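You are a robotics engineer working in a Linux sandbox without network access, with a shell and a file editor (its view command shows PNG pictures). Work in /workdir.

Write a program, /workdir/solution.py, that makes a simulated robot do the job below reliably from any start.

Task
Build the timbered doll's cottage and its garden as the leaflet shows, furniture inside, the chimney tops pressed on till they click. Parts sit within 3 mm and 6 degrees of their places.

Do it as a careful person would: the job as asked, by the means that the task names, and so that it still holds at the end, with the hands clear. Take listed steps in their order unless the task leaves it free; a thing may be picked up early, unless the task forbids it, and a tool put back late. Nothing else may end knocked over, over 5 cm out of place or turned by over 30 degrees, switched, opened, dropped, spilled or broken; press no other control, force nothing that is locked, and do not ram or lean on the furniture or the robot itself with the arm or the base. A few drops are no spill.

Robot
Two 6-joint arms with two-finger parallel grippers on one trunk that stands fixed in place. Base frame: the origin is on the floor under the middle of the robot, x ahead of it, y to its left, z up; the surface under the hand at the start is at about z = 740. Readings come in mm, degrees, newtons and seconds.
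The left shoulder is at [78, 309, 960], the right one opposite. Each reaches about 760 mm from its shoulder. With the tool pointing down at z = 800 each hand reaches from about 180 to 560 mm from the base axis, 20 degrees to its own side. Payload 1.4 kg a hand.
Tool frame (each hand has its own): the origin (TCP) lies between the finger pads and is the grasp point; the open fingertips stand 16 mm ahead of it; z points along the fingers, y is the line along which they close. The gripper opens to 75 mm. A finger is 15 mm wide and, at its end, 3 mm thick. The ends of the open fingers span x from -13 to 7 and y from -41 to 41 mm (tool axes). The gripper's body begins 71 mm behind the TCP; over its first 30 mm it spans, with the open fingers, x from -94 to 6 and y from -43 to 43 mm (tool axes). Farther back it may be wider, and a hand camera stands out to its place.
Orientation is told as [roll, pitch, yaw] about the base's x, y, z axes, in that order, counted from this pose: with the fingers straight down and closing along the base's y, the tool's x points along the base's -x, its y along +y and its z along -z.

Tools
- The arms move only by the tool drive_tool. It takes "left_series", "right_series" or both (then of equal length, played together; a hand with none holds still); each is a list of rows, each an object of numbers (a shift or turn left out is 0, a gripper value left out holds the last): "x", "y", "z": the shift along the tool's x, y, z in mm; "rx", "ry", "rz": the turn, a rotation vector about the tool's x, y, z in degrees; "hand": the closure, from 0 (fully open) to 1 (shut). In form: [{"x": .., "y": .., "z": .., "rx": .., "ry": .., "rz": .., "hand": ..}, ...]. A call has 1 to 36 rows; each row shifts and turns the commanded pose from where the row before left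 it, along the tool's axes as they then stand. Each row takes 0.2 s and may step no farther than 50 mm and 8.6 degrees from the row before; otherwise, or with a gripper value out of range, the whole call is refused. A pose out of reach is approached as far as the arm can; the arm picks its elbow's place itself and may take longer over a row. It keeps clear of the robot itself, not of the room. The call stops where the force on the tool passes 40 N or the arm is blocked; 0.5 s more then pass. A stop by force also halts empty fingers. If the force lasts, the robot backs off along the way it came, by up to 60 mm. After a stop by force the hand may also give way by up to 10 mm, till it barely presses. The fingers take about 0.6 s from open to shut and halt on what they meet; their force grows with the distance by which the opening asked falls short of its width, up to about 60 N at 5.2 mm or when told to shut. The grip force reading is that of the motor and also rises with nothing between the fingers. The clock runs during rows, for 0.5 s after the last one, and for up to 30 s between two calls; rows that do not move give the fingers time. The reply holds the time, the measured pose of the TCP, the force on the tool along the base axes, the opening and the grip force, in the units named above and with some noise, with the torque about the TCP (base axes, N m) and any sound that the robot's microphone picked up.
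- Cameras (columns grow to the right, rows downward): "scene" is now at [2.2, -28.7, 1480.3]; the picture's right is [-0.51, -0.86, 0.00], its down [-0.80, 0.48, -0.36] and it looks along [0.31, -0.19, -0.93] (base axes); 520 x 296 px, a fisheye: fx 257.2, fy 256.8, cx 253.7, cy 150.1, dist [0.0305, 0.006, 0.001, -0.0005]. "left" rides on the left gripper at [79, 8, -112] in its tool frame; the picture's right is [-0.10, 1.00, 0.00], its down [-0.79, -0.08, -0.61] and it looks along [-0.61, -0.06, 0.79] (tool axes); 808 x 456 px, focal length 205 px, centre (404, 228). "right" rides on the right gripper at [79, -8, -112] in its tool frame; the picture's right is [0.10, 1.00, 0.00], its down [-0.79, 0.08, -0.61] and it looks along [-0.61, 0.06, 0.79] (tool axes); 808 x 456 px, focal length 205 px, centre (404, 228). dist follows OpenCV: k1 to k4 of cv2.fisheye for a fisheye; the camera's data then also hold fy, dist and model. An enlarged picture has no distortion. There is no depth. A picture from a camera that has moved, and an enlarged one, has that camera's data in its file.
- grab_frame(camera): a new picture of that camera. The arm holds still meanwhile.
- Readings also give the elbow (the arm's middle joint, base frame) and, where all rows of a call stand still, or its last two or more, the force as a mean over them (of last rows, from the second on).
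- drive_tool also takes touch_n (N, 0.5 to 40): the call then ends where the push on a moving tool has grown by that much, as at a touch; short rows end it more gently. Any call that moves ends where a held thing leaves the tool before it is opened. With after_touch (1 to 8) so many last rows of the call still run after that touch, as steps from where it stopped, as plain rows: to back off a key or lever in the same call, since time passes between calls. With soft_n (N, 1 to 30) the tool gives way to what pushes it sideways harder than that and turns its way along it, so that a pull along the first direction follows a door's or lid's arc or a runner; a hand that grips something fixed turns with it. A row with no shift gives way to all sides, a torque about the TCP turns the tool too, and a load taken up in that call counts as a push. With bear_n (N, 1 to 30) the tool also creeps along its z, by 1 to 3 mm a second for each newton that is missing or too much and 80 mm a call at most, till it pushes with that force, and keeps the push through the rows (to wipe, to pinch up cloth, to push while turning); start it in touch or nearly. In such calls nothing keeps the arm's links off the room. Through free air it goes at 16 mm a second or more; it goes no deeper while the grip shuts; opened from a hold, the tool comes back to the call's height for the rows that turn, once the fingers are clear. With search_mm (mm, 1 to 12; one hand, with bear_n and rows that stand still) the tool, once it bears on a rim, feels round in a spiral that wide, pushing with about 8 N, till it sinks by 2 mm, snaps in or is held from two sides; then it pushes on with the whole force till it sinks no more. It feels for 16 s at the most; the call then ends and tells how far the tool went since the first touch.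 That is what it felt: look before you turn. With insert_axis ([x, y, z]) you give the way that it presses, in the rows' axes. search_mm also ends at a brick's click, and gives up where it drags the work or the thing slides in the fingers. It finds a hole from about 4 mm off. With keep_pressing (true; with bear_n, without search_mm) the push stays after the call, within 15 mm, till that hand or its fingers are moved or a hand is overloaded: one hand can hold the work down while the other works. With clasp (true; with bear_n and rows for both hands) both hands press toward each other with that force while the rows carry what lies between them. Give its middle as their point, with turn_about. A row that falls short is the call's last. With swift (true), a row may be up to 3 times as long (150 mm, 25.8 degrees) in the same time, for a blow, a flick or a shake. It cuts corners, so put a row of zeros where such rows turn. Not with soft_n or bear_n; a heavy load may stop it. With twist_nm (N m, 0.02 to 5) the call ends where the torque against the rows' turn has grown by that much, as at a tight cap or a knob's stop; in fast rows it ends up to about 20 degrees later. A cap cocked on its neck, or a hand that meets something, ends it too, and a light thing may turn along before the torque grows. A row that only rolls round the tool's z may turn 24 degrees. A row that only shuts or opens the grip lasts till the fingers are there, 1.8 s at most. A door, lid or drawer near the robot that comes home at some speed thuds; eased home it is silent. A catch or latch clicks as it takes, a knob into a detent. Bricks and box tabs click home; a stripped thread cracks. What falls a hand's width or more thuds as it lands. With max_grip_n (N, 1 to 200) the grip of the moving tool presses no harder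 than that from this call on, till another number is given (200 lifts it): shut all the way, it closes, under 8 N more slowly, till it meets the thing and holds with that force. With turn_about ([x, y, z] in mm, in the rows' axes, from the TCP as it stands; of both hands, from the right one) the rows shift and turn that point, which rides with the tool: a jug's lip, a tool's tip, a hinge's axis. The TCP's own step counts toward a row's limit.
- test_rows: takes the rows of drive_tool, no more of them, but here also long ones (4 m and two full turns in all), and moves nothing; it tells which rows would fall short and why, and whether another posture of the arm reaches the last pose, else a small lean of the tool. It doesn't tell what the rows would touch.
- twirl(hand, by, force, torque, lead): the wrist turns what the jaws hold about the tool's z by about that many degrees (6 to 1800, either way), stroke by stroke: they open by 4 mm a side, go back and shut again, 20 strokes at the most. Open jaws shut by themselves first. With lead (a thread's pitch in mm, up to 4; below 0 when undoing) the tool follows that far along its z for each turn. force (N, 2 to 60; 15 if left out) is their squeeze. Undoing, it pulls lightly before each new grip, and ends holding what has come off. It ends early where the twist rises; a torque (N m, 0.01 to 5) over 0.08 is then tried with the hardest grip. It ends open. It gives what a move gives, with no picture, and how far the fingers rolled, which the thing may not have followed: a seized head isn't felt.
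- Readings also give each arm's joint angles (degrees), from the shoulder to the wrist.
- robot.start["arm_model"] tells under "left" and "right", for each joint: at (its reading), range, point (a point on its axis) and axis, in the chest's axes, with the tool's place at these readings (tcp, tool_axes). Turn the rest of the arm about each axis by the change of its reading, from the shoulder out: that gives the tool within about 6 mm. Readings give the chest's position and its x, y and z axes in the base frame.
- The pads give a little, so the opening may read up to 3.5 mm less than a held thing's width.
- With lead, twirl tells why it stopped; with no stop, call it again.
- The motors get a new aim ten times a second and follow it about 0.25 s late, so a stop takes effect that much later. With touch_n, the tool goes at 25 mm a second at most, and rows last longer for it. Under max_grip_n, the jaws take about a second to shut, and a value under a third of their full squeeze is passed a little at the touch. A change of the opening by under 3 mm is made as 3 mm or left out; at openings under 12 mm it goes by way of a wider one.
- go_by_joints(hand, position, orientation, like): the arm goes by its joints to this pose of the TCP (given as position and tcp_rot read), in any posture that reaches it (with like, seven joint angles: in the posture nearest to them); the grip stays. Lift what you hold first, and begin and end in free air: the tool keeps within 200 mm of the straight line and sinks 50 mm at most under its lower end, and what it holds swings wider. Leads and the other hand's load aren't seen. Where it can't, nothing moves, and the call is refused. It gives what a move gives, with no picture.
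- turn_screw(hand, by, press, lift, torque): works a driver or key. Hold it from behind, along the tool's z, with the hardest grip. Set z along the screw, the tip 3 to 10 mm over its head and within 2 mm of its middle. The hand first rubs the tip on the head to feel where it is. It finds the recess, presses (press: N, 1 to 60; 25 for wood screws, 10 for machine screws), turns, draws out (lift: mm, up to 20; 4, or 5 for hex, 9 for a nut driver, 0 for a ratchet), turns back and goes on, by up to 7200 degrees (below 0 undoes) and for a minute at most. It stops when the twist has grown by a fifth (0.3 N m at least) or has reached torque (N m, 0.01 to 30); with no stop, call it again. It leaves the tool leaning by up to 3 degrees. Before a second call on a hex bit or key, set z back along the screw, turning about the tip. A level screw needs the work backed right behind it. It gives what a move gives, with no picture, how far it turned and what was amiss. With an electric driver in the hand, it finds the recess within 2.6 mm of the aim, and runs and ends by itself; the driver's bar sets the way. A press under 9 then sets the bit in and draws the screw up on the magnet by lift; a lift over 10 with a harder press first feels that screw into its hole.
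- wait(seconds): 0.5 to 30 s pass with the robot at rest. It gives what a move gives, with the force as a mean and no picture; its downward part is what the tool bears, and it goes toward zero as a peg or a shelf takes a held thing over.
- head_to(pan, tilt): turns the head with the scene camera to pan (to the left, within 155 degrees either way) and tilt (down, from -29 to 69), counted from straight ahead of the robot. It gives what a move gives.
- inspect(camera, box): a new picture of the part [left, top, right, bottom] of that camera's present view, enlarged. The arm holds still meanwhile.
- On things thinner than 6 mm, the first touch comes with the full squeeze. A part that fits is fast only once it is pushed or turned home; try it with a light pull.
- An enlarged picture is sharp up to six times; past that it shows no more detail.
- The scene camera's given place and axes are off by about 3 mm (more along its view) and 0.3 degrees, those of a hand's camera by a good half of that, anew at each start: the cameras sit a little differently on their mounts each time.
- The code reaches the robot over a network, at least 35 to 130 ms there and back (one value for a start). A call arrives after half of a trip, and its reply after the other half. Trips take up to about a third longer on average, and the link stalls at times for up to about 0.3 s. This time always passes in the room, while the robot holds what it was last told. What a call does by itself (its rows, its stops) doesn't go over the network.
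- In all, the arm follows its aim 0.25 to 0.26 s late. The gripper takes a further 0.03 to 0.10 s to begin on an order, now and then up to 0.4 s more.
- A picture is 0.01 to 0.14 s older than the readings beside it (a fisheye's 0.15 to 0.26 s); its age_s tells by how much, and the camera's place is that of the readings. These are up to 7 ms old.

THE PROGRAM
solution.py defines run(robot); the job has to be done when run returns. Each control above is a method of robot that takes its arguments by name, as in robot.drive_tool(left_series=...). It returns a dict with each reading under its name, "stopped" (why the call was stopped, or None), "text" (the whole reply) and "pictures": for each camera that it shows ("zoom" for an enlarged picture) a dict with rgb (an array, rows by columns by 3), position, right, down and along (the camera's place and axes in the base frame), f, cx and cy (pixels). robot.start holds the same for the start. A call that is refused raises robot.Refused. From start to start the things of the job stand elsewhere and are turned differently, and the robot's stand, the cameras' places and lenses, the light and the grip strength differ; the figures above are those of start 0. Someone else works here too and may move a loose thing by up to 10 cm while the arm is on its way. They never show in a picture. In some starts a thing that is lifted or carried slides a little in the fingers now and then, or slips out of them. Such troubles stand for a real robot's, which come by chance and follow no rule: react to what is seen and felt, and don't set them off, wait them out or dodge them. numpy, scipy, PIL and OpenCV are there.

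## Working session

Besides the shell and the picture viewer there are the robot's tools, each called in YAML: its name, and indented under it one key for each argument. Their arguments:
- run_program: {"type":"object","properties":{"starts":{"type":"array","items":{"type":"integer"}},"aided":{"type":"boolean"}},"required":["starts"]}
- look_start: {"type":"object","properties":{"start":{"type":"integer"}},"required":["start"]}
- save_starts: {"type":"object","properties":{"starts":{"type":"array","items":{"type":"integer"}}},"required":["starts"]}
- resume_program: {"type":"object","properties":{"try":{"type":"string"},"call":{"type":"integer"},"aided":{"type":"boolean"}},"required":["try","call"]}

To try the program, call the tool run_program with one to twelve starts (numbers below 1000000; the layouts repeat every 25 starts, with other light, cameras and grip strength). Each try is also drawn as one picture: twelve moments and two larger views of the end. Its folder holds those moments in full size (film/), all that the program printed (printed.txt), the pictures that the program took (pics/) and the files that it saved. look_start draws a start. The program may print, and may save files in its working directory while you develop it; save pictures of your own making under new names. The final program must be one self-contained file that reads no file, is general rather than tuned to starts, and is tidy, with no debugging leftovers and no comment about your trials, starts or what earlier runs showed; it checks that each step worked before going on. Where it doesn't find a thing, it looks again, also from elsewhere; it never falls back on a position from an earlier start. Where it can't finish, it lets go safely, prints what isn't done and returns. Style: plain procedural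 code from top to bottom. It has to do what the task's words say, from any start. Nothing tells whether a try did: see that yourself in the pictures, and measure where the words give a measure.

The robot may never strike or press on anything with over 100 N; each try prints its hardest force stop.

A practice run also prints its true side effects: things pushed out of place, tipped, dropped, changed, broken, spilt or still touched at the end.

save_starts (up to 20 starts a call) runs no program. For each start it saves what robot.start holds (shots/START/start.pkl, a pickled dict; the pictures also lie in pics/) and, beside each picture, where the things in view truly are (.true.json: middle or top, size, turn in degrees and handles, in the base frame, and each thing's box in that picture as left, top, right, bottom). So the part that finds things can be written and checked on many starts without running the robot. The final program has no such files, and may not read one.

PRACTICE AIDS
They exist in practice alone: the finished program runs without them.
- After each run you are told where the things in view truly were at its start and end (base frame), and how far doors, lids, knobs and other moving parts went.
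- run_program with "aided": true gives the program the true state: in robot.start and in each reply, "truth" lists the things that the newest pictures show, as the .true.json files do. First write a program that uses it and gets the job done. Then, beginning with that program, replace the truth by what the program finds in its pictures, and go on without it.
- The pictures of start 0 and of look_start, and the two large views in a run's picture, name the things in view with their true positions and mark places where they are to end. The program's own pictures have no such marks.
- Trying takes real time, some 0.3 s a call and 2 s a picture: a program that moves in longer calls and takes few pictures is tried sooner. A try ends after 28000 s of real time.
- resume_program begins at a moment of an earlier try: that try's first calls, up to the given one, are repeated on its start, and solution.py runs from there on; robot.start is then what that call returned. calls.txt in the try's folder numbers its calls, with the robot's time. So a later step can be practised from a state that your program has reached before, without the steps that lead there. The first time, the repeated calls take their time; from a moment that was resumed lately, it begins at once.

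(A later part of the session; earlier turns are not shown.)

```bash
cd /workdir; python3 dev/sum.py 062 | cut -c1-420; awk '$1>=150 && $1<=480' runs/062_start157/log.txt | grep -v -E "hover|follow" | cut -c1-170 | head -130
```

```text
S107 cali:46 surv:87 stair:198[tTtttG 111 p0.65] firep long :355[tHG 89 p0.28] side  side  door windo:598[tG 76 p0.53]  clock 1148 real 1348 cpu 195
S125 cali:45 surv:75 stair:168[tTttG 93 p0.40] firep:244[tTtG 76 p0.63] long :315[tHG 71 p0.09] side  side  door:494[tG 80 p1.69] windo  clock 1128 real 1302 cpu 175
S127 cali:46 surv:98 stair:170[ttG 72 p0.74] firep:265[tTtG 95 p0.39] long :341[tHG 76 p0.59] side  side  door windo  clock 1037 real 1263 cpu 187
S132 cali:46 surv:85 stair:157[tTtG 72 p0.77] firep long :322[tHG 91 p0.18] side  side  door:484[ttG 83 p0.41] windo  clock 1102 real 1325 cpu 196
S137 cali:46 surv:100 stair:208[NNtHTtG 108 p0.39] firep long :350[ttG 76 p0.38] side  side  door windo  clock 1227 real 1430 cpu 219
S150 cali:45 surv:90 stair:162[tTtG 72 p0.42] firep:239[tTtG 77 p0.52] long :326[tHG 87 p0.38] side  side  door:537[tG 86 p1.32] windo  clock 1189 real 1378 cpu 184
S152 cali:46 surv:82 stair firep:214[tTtG 71 p0.55] long :308[tHHG 94 p0.22] side  side  door:472[ttG 66 p0.26] windo  clock 1040 real 1233 cpu 185
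S157 cali:46 surv:85 stair:155[tTtG 70 p0.64] END:1001[t 846]  clock 291 real 504 cpu 79
S162 cali:46 surv:114 stair:287[NNttTttG 173 p0.42 !left arm was stopped: stopped in r] firep long  side  side  door windo  clock 1329 real 1526 cpu 247
S175 cali:45 surv:76 stair:160[tTtG 84 p0.93] firep:230[tTtG 70 p0.93] long :300[tHG 70 p0.22] side  side  door windo  clock 1092 real 1282 cpu 167
S177 cali:46 surv:84 stair firep:248[tTtG 98 p0.70] long :320[tHG 72 p0.36] side  side  door:502[tGt 76 p2.02] windo  clock 1091 real 1298 cpu 187
S182 cali:46 surv:90 stair:252[tTtG 162 p0.68] firep:342[tG 90 p1.15] long :415[tHG 73 p0.73] side  side :517[ttG 60 p0.23] door windo  clock 1209 real 1377 cpu 212
 154    placed 0.88 off 0.64 angle 0.30 [ 0.02  0.64 -0.02]
 155 SAVED stair clock 291 real 504 cpu 79
 164        2430 q 0.90 shown 1.91 found 0.88 [-231.15   95.97   -0.01] [-0. -0.  1.] 76
 164        2430 q 0.90 shown 1.91 found 0.88 [-231.15   95.97   -0.01] [-0. -0.  1.] 76
 164        2433 q 0.90 shown 1.91 found 0.87 [-231.15   95.96   -0.01] [-0. -0.  1.] 76
 164    examined fireplace 2 (np.float64(0.5633466451557965), np.float64(0.20403935257714673))
 164 fireplace take right w16.0 tilt 30 lean 0 skew 0 total 1.0 at [-231.   96.   -0.] then goal tilt 30 lean 0 cost 0.3 sunk 4
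 170    last look 0.67 [ 0.33  0.21 -0.18] [ 0.07  0.02 -0.36]
 172    close_on [-21.    -5.43 -14.12] [-1.64  4.74  0.85]
 173    close_on [-14.84   3.01  -8.33] [0.87 2.04 0.91]
 174    close_on [-14.16  -2.06  -7.96] [-0.61  1.41  0.25]
 175    close_on [12.98  4.72 13.44] [ 1.16 -4.96 -1.37]
 185        67 q 0.02 shown 1.81 found 0.78 [-224.52  112.55    8.16] [ 0.    1.   -0.01] 95
 185        -4498 q -1.64 shown 1.94 found 0.07 [-230.67   97.71    0.15] [-0.01  0.02  1.  ] 76
 185    examined fireplace 2 lost
 186    patch 462 [-182.74  124.84   -0.  ]
 187    patch 136 [-202.62  100.      0.  ]
 188        -57 q -0.12 shown 0.47 found 0.20 [-198.15  105.13    0.  ] [ 0. -0.  1.] -158
 188        -60 q -0.14 shown 0.47 found 0.15 [-180.17  126.61   19.79] [ 0.92 -0.38 -0.05] 139
 188        -140 q -0.21 shown 0.45 found 0.20 [-206.23   99.68   17.76] [ 1.   -0.    0.03] -120
 192    patch 256 [-99.34  55.34  13.5 ]
 197    patch 1751 [-205.22  116.98   -0.  ]
 198        872 q 0.79 shown 0.64 found 0.82 [-224.55  112.85    8.01] [-0.  1.  0.] 95
 198    found fireplace [-224.55  112.85    8.01] [-0.  1.  0.] 95
 204        865 q 0.30 shown 1.86 found 0.79 [-224.62  112.59    7.98] [ 0.  1. -0.] 95
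 204        866 q 0.30 shown 1.86 found 0.75 [-224.61  112.59    7.96] [ 0.  1. -0.] 95
 204    examined fireplace 2 lost
 205    patch 369 [-201.07  110.2     0.  ]
 206    patch 189 [-184.66  115.95   -0.  ]
 207        -93 q -0.26 shown 0.42 found 0.14 [-235.67  124.93   46.  ] [-0. -0. -1.] -17
 207        -146 q -0.32 shown 0.51 found 0.14 [-222.56  123.37    0.  ] [0. 0. 1.] -14
 207        -104 q -0.58 shown 0.11 found 0.17 [-228.76  107.14    8.08] [-0.  1.  0.] -141
 210    patch 207 [-214.93  106.15   -0.  ]
 211        62 q 0.11 shown 0.34 found 0.11 [-204.53  108.98    8.07] [0.   1.   0.01] -128
 211        14 q 0.02 shown 0.34 found 0.11 [-203.2   113.51    8.07] [0.   1.   0.01] -102
 211        35 q 0.05 shown 0.40 found 0.14 [-198.17  117.34   20.93] [-0.14  0.96 -0.26] -100
 211    patch 172 [-193.85  124.85   -0.  ]
 212        207 q 0.18 shown 0.68 found 0.76 [-224.58  112.98    8.04] [0. 1. 0.] 95
 212        -82 q -0.16 shown 0.37 found 0.10 [-161.67   99.66   18.  ] [ 1.   -0.    0.01] -36
 215    patch 268 [-99.38  54.64  13.5 ]
 224    patch 160 [-232.92 -141.41    0.  ]
 228    patch 750 [  21.51 -401.89    4.14]
 229    patch 109 [-182.64 -368.53    0.  ]
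 234    patch 71 [-156.94  212.05    5.03]
 239    patch 2033 [-200.77  116.54    0.  ]
 240        602 q 0.41 shown 0.92 found 0.70 [-224.75  112.28    8.05] [-0.  1.  0.] 95
 244    patch 133 [-214.12  268.13    6.85]
 249    patch 286 [  50.29 -248.89    0.  ]
 257    patch 1723 [-203.28  112.98   -0.  ]
 258        476 q 0.32 shown 0.94 found 0.70 [-224.64  112.91    8.06] [0. 1. 0.] 95
 270    patch 220 [-239.35 -141.39   -0.  ]
 271    patch 74 [-284.44 -157.53   -9.  ]
 272        -1 q -0.06 shown 0.01 found 0.03 [-290.09 -180.77   -4.78] [ 0.23 -0.09  0.97] -76
 272        0 q 0.00 shown 0.00 found 0.06 [-293.79 -207.57   -0.93] [-0.    1.    0.01] -166
 275    patch 1183 [  26.81 -399.36   -9.  ]
 276    patch 286 [  55.51 -382.57   -1.73]
 277        -15 q -1.16 shown 0.01 found 0.30 [   5.12 -353.83   81.19] [-0.27  0.96  0.1 ] 86
 277    patch 257 [-186.7  -370.87   -0.  ]
 278    patch 180 [-284.13 -476.15   -9.  ]
 279        9 q 0.52 shown 0.02 found 0.13 [-303.45 -480.1    -3.74] [ 0.26 -0.14  0.96] -175
 279    patch 108 [ -79.77 -394.1    -9.  ]
 284    patch 2060 [-207.14  110.8     0.  ]
 285        1256 q 0.79 shown 0.93 found 0.86 [-225.06  112.49    6.96] [ 0.  1. -0.] 95
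 285    found fireplace [-225.06  112.49    6.96] [ 0.  1. -0.] 95
 291        807 q 0.28 shown 1.84 found 0.74 [-224.59  112.63    8.04] [0. 1. 0.] 95
 291        819 q 0.29 shown 1.84 found 0.76 [-224.6   112.61    8.01] [ 0.  1. -0.] 95
 291    examined fireplace 2 lost
 292    patch 363 [-200.99  110.47    0.  ]
 293        -34 q -1.13 shown 0.02 found 0.22 [-144.9   113.37    8.48] [-0.07  0.9   0.42] -114
 293    patch 188 [-184.66  114.18    0.  ]
 294        -64 q -0.31 shown 0.19 found 0.19 [-266.78  129.27   18.52] [ 0.99  0.16 -0.01] 77
 294        -207 q -0.47 shown 0.34 found 0.05 [-233.08  129.84   46.  ] [ 0.  0. -1.] -29
 297    patch 84 [-212.54  103.75    0.  ]
 302    patch 262 [-99.36  55.04  13.5 ]
 311    patch 164 [-233.1  -141.81   -0.  ]
 315    patch 732 [  21.15 -401.43    6.1 ]
 316    patch 79 [-181.17 -367.65    0.  ]
 325    patch 2032 [-200.88  116.42    0.  ]
 326        605 q 0.42 shown 0.92 found 0.65 [-224.71  112.25    8.06] [-0.  1.  0.] 95
 330    patch 72 [-214.17  276.86    6.86]
 335    patch 304 [  52.37 -249.85   -0.25]
 343    patch 1694 [-203.76  112.62   -0.  ]
 344        518 q 0.35 shown 0.94 found 0.66 [-224.71  113.03    8.06] [0. 1. 0.] 95
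 356    patch 203 [-239.36 -141.89   -0.  ]
 357    patch 73 [-284.37 -124.7    -9.  ]
 358    patch 72 [-284.46 -156.73   -9.  ]
 362    patch 1223 [  27.36 -399.66   -9.  ]
 363        -31 q -0.61 shown 0.04 found 0.41 [  -3.24 -393.04   82.35] [ 0.23  0.97 -0.01] 124
 363    patch 263 [-187.4  -370.36   -0.  ]
 364    patch 232 [  60.67 -381.78   -2.28]
 365    patch 229 [-284.05 -469.83   -9.  ]
 366    patch 133 [ -78.8  -394.03   -9.  ]
 371    patch 2044 [-207.06  110.69    0.  ]
 372        1217 q 0.76 shown 0.93 found 0.87 [-224.96  112.49    6.99] [0. 1. 0.] 95
 372    found fireplace [-224.96  112.49    6.99] [0. 1. 0.] 95
 378        873 q 0.31 shown 1.85 found 0.81 [-224.6   112.63    8.05] [ 0.  1. -0.] 95
 378        875 q 0.31 shown 1.85 found 0.77 [-224.6   112.62    8.03] [ 0.  1. -0.] 95
 378    examined fireplace 2 lost
 379    patch 369 [-200.96  110.3    -0.  ]
 380        -109 q -0.64 shown 0.11 found 0.09 [-183.01   98.26   16.6 ] [ 0.96 -0.09  0.27] -112
 380        -204 q -0.26 shown 0.59 found 0.12 [-200.29  112.42    1.67] [-0.03 -0.23  0.97] -42
 380    patch 175 [-184.41  115.65   -0.  ]
 381        -83 q -0.16 shown 0.54 found 0.17 [-241.4   126.71   18.  ] [1.   0.   0.01] 173
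 384    patch 192 [-190.63  124.     -0.  ]
 385        511 q 0.45 shown 0.66 found 0.81 [-224.56  112.88    8.04] [0. 1. 0.] 95
 385    patch 174 [-214.68  104.69   -0.  ]
 386        82 q 0.19 shown 0.26 found 0.13 [-204.46  112.69   12.6 ] [-0.26  0.94  0.23] -120
 386        42 q 0.11 shown 0.24 found 0.08 [-206.96  109.25   11.77] [-0.13  0.99 -0.06] -137
 386        157 q 0.29 shown 0.34 found 0.25 [-215.52  100.55   11.2 ] [ 0.17  0.98 -0.04] -176
 390    patch 260 [-99.34  55.13  13.5 ]
 399    patch 148 [-233.52 -142.62    0.  ]
 403    patch 721 [  20.74 -401.37    5.45]
 404        -7 q -0.53 shown 0.01 found 0.22 [  29.57 -358.62  123.22] [ 0.05 -0.15 -0.99] 157
 404        -12 q -0.81 shown 0.01 found 0.00 [  36.34 -361.01   75.88] [ 0.09 -0.16  0.98] -171
 404    patch 96 [-182.21 -368.27   -0.  ]
 413    patch 2004 [-200.63  116.51    0.  ]
 414        604 q 0.42 shown 0.91 found 0.66 [-224.8   112.25    8.05] [-0.  1.  0.] 95
 418    patch 74 [-214.12  274.9     6.86]
 423    patch 261 [  51.3  -248.71    0.  ]
 431    patch 1843 [-202.62  113.29   -0.  ]
 432        -128 q -0.19 shown 0.75 found 0.12 [-207.87  112.77   47.29] [ 0.09 -0.08 -0.99] -147
 432        -142 q -0.21 shown 1.06 found 0.11 [-196.67  107.28    3.7 ] [-0.12  0.21  0.97] -164
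 432        -16 q -0.03 shown 0.75 found 0.08 [-211.17  118.59   46.86] [-0.33  0.09 -0.94] 166
 444    patch 219 [-239.56 -141.64    0.  ]
 445    patch 79 [-284.44 -161.41   -9.  ]
 449    patch 1192 [  26.16 -399.11   -9.  ]
 450    patch 233 [-186.46 -370.74    0.  ]
 451    patch 224 [  59.56 -381.66   -1.97]
 452    patch 173 [-284.17 -477.39   -9.  ]
 453        2 q 0.05 shown 0.07 found 0.11 [-303.98 -486.11   -2.59] [ 0.37 -0.02  0.93] -176
```

```bash
cd /workdir; wc -l src/*.py; cat src/h_find.py
```

```text
   171 src/a_geom.py
   261 src/b_kit.py
   236 src/c_see.py
   186 src/d_arm.py
   166 src/e_plan.py
   436 src/e_route.py
   170 src/f_move.py
   218 src/g_look.py
   408 src/h_find.py
   521 src/i_work.py
   142 src/y_run.py
  2915 total


# ---------------------------------------------------------------------------
# Finding parts: trying many poses against what the known things leave unexplained
# ---------------------------------------------------------------------------

ASPECTS = unit(np.c_[np.cos(2.39996 * np.arange(200)), np.sin(2.39996 * np.arange(200)),
                     np.tan(np.arcsin(np.linspace(-0.995, 0.995, 200)))])
TABLE_TOP = shape([block(TABLE_FRONT + 3, 500, -600, 600, -30, TABLE_Z, TABLE)], 999)
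BACKDROP = shape([block(-3000, 3000, -3000, 3000, -60, -40, MASK)] + EASEL[:2], 999)


def tone(colours):
    """Brightness and two measures of hue."""
    colours = np.maximum(colours, 0)
    light = colours.mean(-1)
    red, green, blue = np.moveaxis(colours, -1, 0) / (light + 12)
    return np.stack([np.log(light + 12), red - blue, 2 * green - red - blue], -1).astype(np.float32)


def mismatch(seen, expected):
    """How badly tones agree; shade is forgiven more than hue."""
    d = seen - expected
    return np.log1p((d[..., 0] / np.where(d[..., 0] < 0, 0.5, 0.25)) ** 2 + (d[..., 1] / 0.11) ** 2 + (d[..., 2] / 0.11) ** 2)


def weigh(view, bodies, scale):
    """Adds to a view its tones, how badly bodies explain them, and the depth of those, at scale pixels a cell."""
    pixels = np.mgrid[:view["size"][1]:scale, :view["size"][0]:scale][::-1].transpose(1, 2, 0).astype(float)
    bodies = bodies + view["masks"] + [(TABLE_TOP, np.eye(4)), (BACKDROP, np.eye(4))]
    depth, colour, normal = cast(bodies, view["T"][:3, 3], rays(view, pixels.reshape(-1, 2)))
    depth = np.where((colour[:, 0] > 0) & np.isfinite(depth), depth, 0).reshape(pixels.shape[:2]).astype(np.float32)
    seen, expected = tone(sample(view, pixels) / view["gain"]), tone(lit(colour, normal[:, 2:])).reshape(pixels.shape[:2] + (3,))
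    miss = np.min([mismatch(seen, np.roll(expected, (a, b), (0, 1))) for a in (-1, 0, 1) for b in (-1, 0, 1)], 0)
    depth[cv2.erode(depth, np.ones((5, 5))) == 0] = 0
    depth[[0, -1]] = depth[:, [0, -1]] = 0
    return dict(view, scale=scale, evidence=np.dstack([seen, np.minimum(miss, 2.5), depth]),
                level=(normal[:, 2].reshape(depth.shape) > 0.5) & (depth > 0))


def aspects_of(kind):
    """For each of the directions: points of a kind that show from there, their colours and normals, and its area."""
    if "aspects" not in kind:
        found, dice = [], np.random.default_rng(0)
        for direction in ASPECTS:
            across = unit(np.cross(direction, (0.01, 0.02, 1)))
            frame = np.array([across, np.cross(direction, across), direction])
            corners = kind["shape"]["points"] @ frame.T
            low, span = corners.min(0), np.ptp(corners, axis=0)
            spots = (low + span * np.c_[(np.mgrid[:20, :20].reshape(2, -1).T + dice.random((400, 2))) / 20, np.full(400, 0.5)]) @ frame
            origin = kind["middle"] + 3000 * direction
            depth, colour, normal = cast([(kind["shape"], np.eye(4))], origin, spots - origin)
            hits = np.flatnonzero(np.isfinite(depth))
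            k = hits[np.linspace(0, len(hits) - 1, 110).astype(int)]
            found.append((origin + (spots - origin)[k] * depth[k, None], colour[k], normal[k],
                          span[0] * span[1] * len(hits) / 400))
        kind["aspects"] = [np.array(column, np.float32) for column in zip(*found)]
    return kind["aspects"]


def rests_of(kind, firmness=0.1):
    """The ways in which a kind of part lies on a flat top without tipping, as poses with its middle over the origin."""
    planes, rests, marks = ConvexHull(kind["shape"]["points"]).equations, [], []
    heights = -(planes[:, :3] @ kind["middle"] + planes[:, 3])
    for normal, height in sorted(zip(planes[:, :3], heights), key=lambda face: face[1]):
        slant = planes[:, :3] @ normal
        margin = ((heights - height * slant) / np.sqrt(1.00001 - slant ** 2))[slant < 0.9999].min()
        rolls = not kind["turns"] and abs(normal[2]) < 0.5
        if margin > (0.1 if rolls else firmness) * height and all(mark @ normal < 0.98 for mark in marks):
            marks += [turn(Z, angle) @ normal for angle in kind["turns"] or range(0, 360, 10)]
            R = turn(np.cross(normal, -Z) + 1e-6 * X, angle_between(normal, -Z))
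            rests.append(pose(height * Z - R @ kind["middle"], R))
    return np.array(rests)


def dropped(kind, poses, ground):
    """The poses moved up or down till they touch the ground."""
    points = spread_out(poses, kind["skin"][::1 + len(kind["skin"]) // 250])
    poses[:, 2, 3] += (ground.ravel()[cells_of(points)] - points[..., 2]).max(1)
    return poses


def support_for(kind, poses, views):
    """For each pose, how much better the views are explained with the part there, and over what area it shows."""
    points, colours, normals, areas = aspects_of(kind)
    R, middles = poses[:, :3, :3].astype(np.float32), poses[:, :3, :3] @ kind["middle"] + poses[:, :3, 3]
    total, shown = np.zeros(len(poses)), np.zeros(len(poses))
    for view in views:
        aspect = (np.einsum("ijk,ij->ik", R, view["T"][:3, 3] - middles) @ ASPECTS.T).argmax(1)
        M = (inverse(view["T"]) @ poses).astype(np.float32)
        local = points[aspect] @ M[:, :3, :3].transpose(0, 2, 1) + M[:, None, :3, 3]
        rows, columns = view["evidence"].shape[:2]
        u, v = (np.clip((view["centre"][k] + view["f"] * local[..., k] / np.maximum(local[..., 2], 1)) / view["scale"] + 0.5,
                        0, last).astype(int) for k, last in enumerate((columns - 1, rows - 1)))
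        seen = view["evidence"].reshape(-1, 5)[v * columns + u]
        expected = tone(lit(colours[aspect], normals[aspect] @ R[:, 2, :, None]))
        visible = (local[..., 2] < seen[..., 4] + 4) & (local[..., 2] > 20)
        total += ((seen[..., 3] - np.minimum(mismatch(seen[..., :3], expected), 2.5)) * visible).mean(1) * areas[aspect]
        shown += visible.mean(1) * areas[aspect]
    return total, shown


def exact_support(kind, T, view):
    """Like support_for, for one pose in one view and from all of its cells."""
    corners = project(view, apply(T, kind["shape"]["points"]))[0] / view["scale"]
    (u0, v0), (u1, v1) = np.clip([corners.min(0), corners.max(0) + 1], 0, view["evidence"].shape[1::-1]).astype(int)
    pixels = np.mgrid[v0:v1, u0:u1][::-1].reshape(2, -1).T * float(view["scale"])
    depth, colour, normal = cast([(kind["shape"], T)], view["T"][:3, 3], rays(view, pixels))
    seen = view["evidence"][v0:v1, u0:u1].reshape(-1, 5)
    slant = np.linalg.norm(rays(view, pixels), axis=1)
    area = np.where(depth < seen[:, 4] + 4, depth * view["scale"] / view["f"], 0) ** 2 / slant
    return (seen[:, 3] - np.minimum(mismatch(seen[:, :3], tone(lit(colour, normal[:, 2:]))), 2.5)) @ area, area.sum()


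def jostled(kind, poses, twists):
    """Poses shifted, and turned about the part's middle."""
    middles = poses[:, :3, :3] @ kind["middle"] + poses[:, :3, 3]
    moved = poses.copy()
    moved[:, :3, :3] = Rotation.from_rotvec(twists[:, 3:]).as_matrix() @ poses[:, :3, :3]
    moved[:, :3, 3] = middles + twists[:, :3] - moved[:, :3, :3] @ kind["middle"]
    return moved


def climb(poses, rate, vary):
    """Improves poses by trial, giving up the worse ones as it goes. Returns the best few and their rating."""
    ratings = rate(poses)
    for count, step in ((150, 1), (100, 1), (70, 0.8), (50, 0.6), (36, 0.5), (26, 0.4), (20, 0.3), (16, 0.2), (12, 0.15), (12, 0.1)):
        best = np.argsort(-ratings)[:count]
        poses, ratings, tries = poses[best], ratings[best], 600 // count
        varied = vary(np.repeat(poses, tries, 0), step)
< truncated lines 186-194 >
...t spot's colour."""
    points, colours, _, _ = aspects_of(kind)
    rests, count = np.r_[rests_of(kind), np.eye(4)[None]], 8000
    evidence = view["evidence"].reshape(-1, 5)
    cell = dice.choice(np.flatnonzero(cells), count)
    rest, spot = dice.integers(len(rests), size=count), dice.integers(points.shape[1], size=count)
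    aspect = (rests[:, 2, :3] @ ASPECTS.T).argmax(1)[rest]
    best = np.argsort(mismatch(evidence[cell, :3], tone(lit(colours[aspect, spot], 1))) - evidence[cell, 3] + dice.random(count))[:2000]
    poses = jostled(kind, rests[rest[best]], np.outer(dice.uniform(0, 2 * np.pi, len(best)), np.eye(6)[5]))
    anchors = np.einsum("ijk,ik->ij", poses[:, :3, :3], points[aspect, spot][best]) + poses[:, :3, 3]
    sight = rays(view, np.c_[np.divmod(cell[best], view["evidence"].shape[1])][:, ::-1] * view["scale"])
    origin = view["T"][:3, 3]
    poses[:, :3, 3] += origin + sight * (anchors[:, 2:] - origin[2]) / np.minimum(sight[:, 2:], -0.01) - anchors
    return poses


def guesses_around(kind, rest, middle, dice):
    """Poses of a part that lies in one way with its middle near a point."""
    twists = np.c_[dice.normal(middle, 1 + kind["size"] / 8, (700, 3)), np.zeros((700, 2)), dice.uniform(0, 2 * np.pi, 700)]
    return jostled(kind, np.tile(rest, (700, 1, 1)), twists)


def settle(name, guesses, views, ground, dice):
    """Improves guesses at how a kind of part rests on the ground. Returns the unlike ones as rating, name and pose."""
    kind = KINDS[name]
    level = np.concatenate([variants(kind, rest)[:, 2, :3] for rest in [*rests_of(kind), np.eye(4)]])

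    def rate(trials):
        total, _ = support_for(kind, trials, views)
        tilt = 1 - (trials[:, 2, :3] @ level.T).max(1)
        return total - np.abs(total) * np.minimum(0.5 * tilt, 0.2)

    def vary(trials, step):
        twists = dice.normal(0, step, (len(trials), 6)) * np.r_[[1.5 + kind["size"] / 12] * 3, 0.15, 0.15, 0.3]
        twists[:, 3:5] *= dice.random((len(trials), 1)) < 0.35
        return dropped(kind, jostled(kind, trials, twists), ground)

    poses, ratings = climb(dropped(kind, guesses, ground), rate, vary)
    return [(ratings[k], name, T) for k, T in enumerate(poses)
            if all(gap(T, same)[1] > 15 for better in poses[:k] for alike in look_alikes(kind, better) for same in variants(kind, alike))]


def oddities(view):
    """The unexplained patches of a weighed view, largest first: their areas, cells and points in space."""
    depth = view["evidence"][..., 4]
    odd = np.uint8((view["evidence"][..., 3] > 1.1) & view["level"])
    count, labels = cv2.connectedComponents(cv2.morphologyEx(odd, cv2.MORPH_OPEN, np.ones((3, 3))))
    patches = []
    for label in range(1, count):
        cells = labels == label
        area = ((depth[cells] * view["scale"] / view["f"]) ** 2).sum()
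        if area > 70:
            points = view["T"][:3, 3] + rays(view, np.argwhere(cells)[:, ::-1] * view["scale"]) * depth[cells][:, None]
            patches.append({"area": area, "cells": cells, "points": points})
    return sorted(patches, key=lambda patch: -patch["area"])


def fit_part(kind, views, bodies, T, cov, reaches=(8, 5, 3, 2), search=0):
    return fit(views, bodies + [(kind["shape"], T)], [len(bodies)], T, cov, reaches=reaches, search=search)


def fit_near(kind, views, bodies, T, cov=spread(2.5, 2)):
    """Like fit_part, for a part that may be farther from T than its edges are from each other."""
    tables, root, dice = [], np.linalg.cholesky(cov), np.random.default_rng(0)
    for view in views:
        edges = visible_edges(view, bodies + [(kind["shape"], T)], [len(bodies)], 4.0, 200)
        if len(edges["at"]) > 5:
            points = apply(T, edges["at"])
            g = edge_gradient(view, points, edges["normal"])
            J = np.c_[g, np.cross(points - apply(T, kind["middle"]), g)] @ root
            reach = int(np.clip(2.5 * np.linalg.norm(J, axis=1).mean(), 8, 70))
            quality = edge_response(view, edges, project(view, points)[0], reach)[1].astype(np.float32)
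            tables.append((J, reach, cv2.GaussianBlur(quality, (21, 1), 1 + reach / 25)))

    def rate(trials):
        agreed = [quality[np.arange(len(J)), np.clip(trials @ J.T + reach + 0.5, 0, 2 * reach).astype(int)].sum(1) / np.sqrt(len(J))
                  for J, reach, quality in tables]
        return sum(agreed) - 0.03 * (trials ** 2).sum(1)

    guesses = climb(dice.normal(0, 1, (3000, 6)), rate, lambda trials, step: trials + dice.normal(0, step / 4, trials.shape))[0]
    fits = [fit_part(kind, views, bodies, T, cov, (14, 8, 5, 3, 2)),
            fit_part(kind, views, bodies, jostled(kind, T[None], guesses[:1] @ root.T)[0], cov, (5, 3, 2))]
    return fits[int(fits[1][2] > fits[0][2] + 0.02)]


def fit_lying(kind, views, bodies, T, ground):
    """Fits a part that rests on the ground; if it is nearly flat, it is taken to be flat."""
    T, _, found = fit_part(kind, views, bodies, T, spread((3, 3, 1.5), (4, 4, 6)), (14, 8, 5, 3))
    ups = np.concatenate([variants(kind, rest)[:, 2, :3] for rest in [*rests_of(kind), np.eye(4)]])
    up = ups[(ups @ T[2, :3]).argmax()]
    if not kind["turns"]:
        up = np.r_[unit(T[2, :2]) * np.hypot(*up[:2]), up[2]]
    slant = angle_between(T[:3, :3] @ up, Z)
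    flat = dropped(kind, turned(T, turn(np.cross(T[:3, :3] @ up, Z), slant), apply(T, kind["middle"]))[None], ground)[0]
    if slant < 6 and gap(flat, T)[0] < 5:
        flat, _, flat_found = fit_part(kind, views, bodies, flat, spread((3, 3, 0.15), (0.3, 0.3, 4)))
        if flat_found > found - 0.05:
            return flat, flat_found
    return T, found


def look_alikes(kind, T):
    """T, and T turned end for end where that changes a kind but little."""
    if len(kind["turns"]) == 2:
        return [T]
    return [T, turned(T, turn(T[:3, 2] if kind["turns"] else T[:3, 0], 180), apply(T, kind["centre"]))]


def merit(kind, T, views, found):
    """How well a fit explains weighed views; 0 if it is not to be believed."""
    total, shown = np.sum([exact_support(kind, T, view) for view in views], 0)
    whole = np.mean([area_from(kind, T, view) for view in views])
    DEBUG("       %.0f q %.2f shown %.2f found %.2f" % (total, total / (shown + 1), shown / whole, found), T[:3, 3], T[2, :3], "%.0f" % yaw_of(T))
    return total * (0.5 + found) * (found > 0.4 and total > 0.5 * shown and shown > 0.5 * whole)


def best_fit(trials, views, bodies, ground):
    """Fits the best of some rated poses and their look-alikes; returns the merit, name and pose of the winner."""
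    trials, results = sorted(trials, key=lambda trial: -trial[0]), [(0, None, None)]
    for rating, name, guess in trials[:2 + len(views)]:
        for T in look_alikes(KINDS[name], guess) if rating > 0.8 * trials[0][0] else ():
            T, found = fit_lying(KINDS[name], views, bodies, T, ground)
            results.append((merit(KINDS[name], T, views, found) * (1 + 0.15 / len(views) ** 2 * (T[2, 2] > 0.85)), name, T))
    return max(results, key=lambda result: result[0])


def identify(job, view, patch, names, bodies):
    """Which of the kinds named explains a patch of a weighed view best, and how it lies; None for both if none does well."""
    view, ground, trials = dict(view, evidence=view["evidence"].copy()), ground_of(job), []
    elsewhere = cv2.dilate(np.uint8(patch["cells"]), np.ones((15, 15))) == 0
    view["evidence"][elsewhere & view["level"], 3] *= 0.4
    for name in names:
        areas = aspects_of(KINDS[name])[3]
        if np.median(areas) / 6 < patch["area"] < areas.max() * 4:
            trials += settle(name, guesses_in(KINDS[name], view, patch["cells"], job["dice"]), [view], ground, job["dice"])
    return best_fit(trials, [view], bodies, ground)[1:]


def missing_parts(job):
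    return [part for part in job["parts"] if part["T"] is None and not part["hand"]]


def take_stock(job, hand, region, but=None):
    """Brings what is known of the loose parts in a region, but for one, up to date from where a hand's camera stands."""
    overview, passed = look(job, hand, region), []
    if overview["found"] < 0.45:
        return
    scale = int(np.clip(overview["f"] / np.linalg.norm(overview["T"][:3, 3] - region.mean(0)) * 1.6, 2, 4))
    lying = [part for part in job["parts"] if part["T"] is not None and not part["hand"] and not part["done"]]
    view = weigh(overview, scenery(job, lying), scale)
    for part in lying:
        if part is not but and within(region, part["T"][:3, 3]) and is_gone(job, part, view):
            DEBUG("   gone", part["kind"], part["T"][:3, 3])
            DEBUG_view(overview, scenery(job, [part]), part, "gone")
            part["T"] = None
    for name, x, y, _, _ in HOLDERS:
        part, T = next((part for part in missing_parts(job) if part["kind"] == name), None), job["board"] @ flat_pose(x, y)
        if part and within(region, T[:3, 3]) and all(gap(T, there)[0] > 10 for _, there in part_bodies(job)):
            showing = edges_found(KINDS[name], overview, scenery(job), T) > 0.55
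            part["T"] = T if showing and (not part["tried"] or exact_support(KINDS[name], T, view)[0] > 0) else None
    view = None
    while missing_parts(job):
        view = view or weigh(overview, scenery(job), scale)
        patches = [patch for patch in oddities(view) if within(region, patch["points"].mean(0))
                   and all(np.linalg.norm(patch["points"].mean(0) - spot) > 8 for spot in passed)]
        if not patches:
            return
        points = patches[0]["points"]
        passed.append(points.mean(0))
        DEBUG("   patch %.0f" % patches[0]["area"], passed[-1])
        margin = 10 + 0.25 * np.ptp(points, axis=0).max()
        bodies = scenery(job)
        close = hand_picture(job, hand, box_corners(points.min(0) - [margin, margin, 0], points.max(0) + [margin, margin, 0]))
        close["T"] = overview["T"]
        exposure = np.median(sample(close, project(close, points)[0]) / (sample(overview, project(overview, points)[0]) + 1e-3))
        close = weigh(dict(close, gain=overview["gain"] * exposure), bodies, 4)
        patch = min(oddities(close), key=lambda patch: np.linalg.norm(patch["points"] - passed[-1], axis=1).min(), default=None)
        name, T = identify(job, close, patch, sorted({part["kind"] for part in missing_parts(job)}), bodies) if patch else (None, None)
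        if name:
            part = min((part for part in missing_parts(job) if part["kind"] == name),
                       key=lambda part: np.linalg.norm(part["seen at"] - T[:3, 3]))
            part.update({"T": T, "seen at": T[:3, 3], "examined": False, "doubted": False})
            DEBUG("   found", part["kind"], part["T"][:3, 3], part["T"][2, :3], "%.0f" % yaw_of(part["T"]))
            DEBUG_view(close, bodies, part, "found")
            view = None


def within(corners, point):
    return (point[:2] > corners.min(0)[:2]).all() and (point[:2] < corners.max(0)[:2]).all()


def corners_of(kind, T, margin=4.0):
    return apply(T, box_corners(kind["shape"]["low"].min(0) - margin, kind["shape"]["high"].max(0) + margin))


def spots_on(kind, T):
    """Some points on a part that are not near its lowest."""
    points = apply(T, kind["skin"])
    points = points[points[:, 2] > points[:, 2].min() + 2]
    return points[np.linspace(0, len(points) - 1, 24).astype(int)]


def area_from(kind, T, view):
    return aspects_of(kind)[3][(ASPECTS @ apply(inverse(T), view["T"][:3, 3])).argmax()]


def edges_found(kind, view, bodies, T):
    return fit_part(kind, [view], bodies, T, spread(1, 1), (3, 2))[2]


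def is_there(kind, T, views, bodies, found):
    """Whether a fit is to be believed: most of its edges were found, or a fair share of them and its colours."""
    return found > 0.6 or found > 0.3 and sum(exact_support(kind, T, weigh(view, bodies, 6))[0] for view in views) > 0


def is_gone(job, part, view):
    """Whether a view that was weighed without a part is better explained so, and lacks the part's edges."""
    kind, T = KINDS[part["kind"]], part["T"]
    total, shown = exact_support(kind, T, view)
    pixels = shown * (view["f"] / project(view, T[:3, 3])[1]) ** 2
    return (shown > 0.6 * area_from(kind, T, view) and pixels > 200 and total < -0.3 * shown
            and edges_found(kind, view, scenery(job, [part]), T) < 0.3)


def pose_from(job, part, views):
    """How a part lies near where it was thought to, judged from several views; None if it is not there."""
    kind, bodies, ground, dice = KINDS[part["kind"]], scenery(job, [part]), ground_of(job, [part]), job["dice"]
    views, middle = [weigh(view, bodies, 4) for view in views], apply(part["T"], kind["middle"])
    trials = [trial for rest in [*rests_of(kind), np.eye(4)]
              for trial in settle(part["kind"], guesses_around(kind, rest, middle, dice), views, ground, dice)[:1]]
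    rating, _, T = best_fit(trials, views, bodies, ground)
    same, _, found = fit_near(kind, views, bodies, part["T"])
    return same if merit(kind, same, views, found) > 1.05 * rating else T


def examine(job, part):
    """Finds a loose part anew from two sides, as one view can mislead."""
    kind, T, sides, views = KINDS[part["kind"]], part["T"], np.zeros((0, 3)), []
    hand = nearer_hand(job, T[1, 3])

    def dislike(directions):
        return 12 * (directions[:, 2] - 0.7) ** 2 + 7 * ((directions @ sides.T) ** 2).sum(1)

    park(job, other_hand(hand))
    for _ in range(2):
        if go_to_view(job, hand, spots_on(kind, T), dislike, subject=part):
            views.append(look(job, hand, corners_of(kind, T, 14)))
            sides = np.r_[sides, [unit((views[-1]["T"] - T)[:3, 3] * [1, 1, 0])]]
    part.update({"T": pose_from(job, part, views) if views else T, "examined": True, "seen at": T[:3, 3]})
    DEBUG("   examined", part["kind"], len(views), "lost" if part["T"] is None else gap(T, nearest_variant(kind, part["T"], T)))
    DEBUG_view(views, scenery(job, [part]), dict(part, T=T if part["T"] is None else part["T"]), "examined")
    if part["T"] is None:
        take_stock(job, hand, corners_of(kind, T, 120))


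def nearer_hand(job, y):
    return "left" if y + job["kit"][1, 3] > -20 else "right"


def survey(job, wanted, near):
    """Looks over the table, beginning near a place, till the wanted parts are found; tells whether they were."""
    for direction, back in (((0, 0, 1), 80), ((-0.5, 0.5, 1), 135), ((-0.5, -0.5, 1), 135), ((0.3, 0, 1), 135)):
        for y in sorted((390, 200, 0, -200, -390), key=lambda y: abs(y - near[1])):
            if all(part["T"] is not None for part in wanted):
                return True
            hand = nearer_hand(job, y)
            park(job, other_hand(hand))
            if go_to_view(job, hand, box_corners((-200, y - 80, 0), (-20, y + 80, 1)), from_direction(direction), UNSEEN):
                take_stock(job, hand, box_corners((-300, y - 130, 0), (back, y + 130, 1)))
    return all(part["T"] is not None for part in wanted)
```

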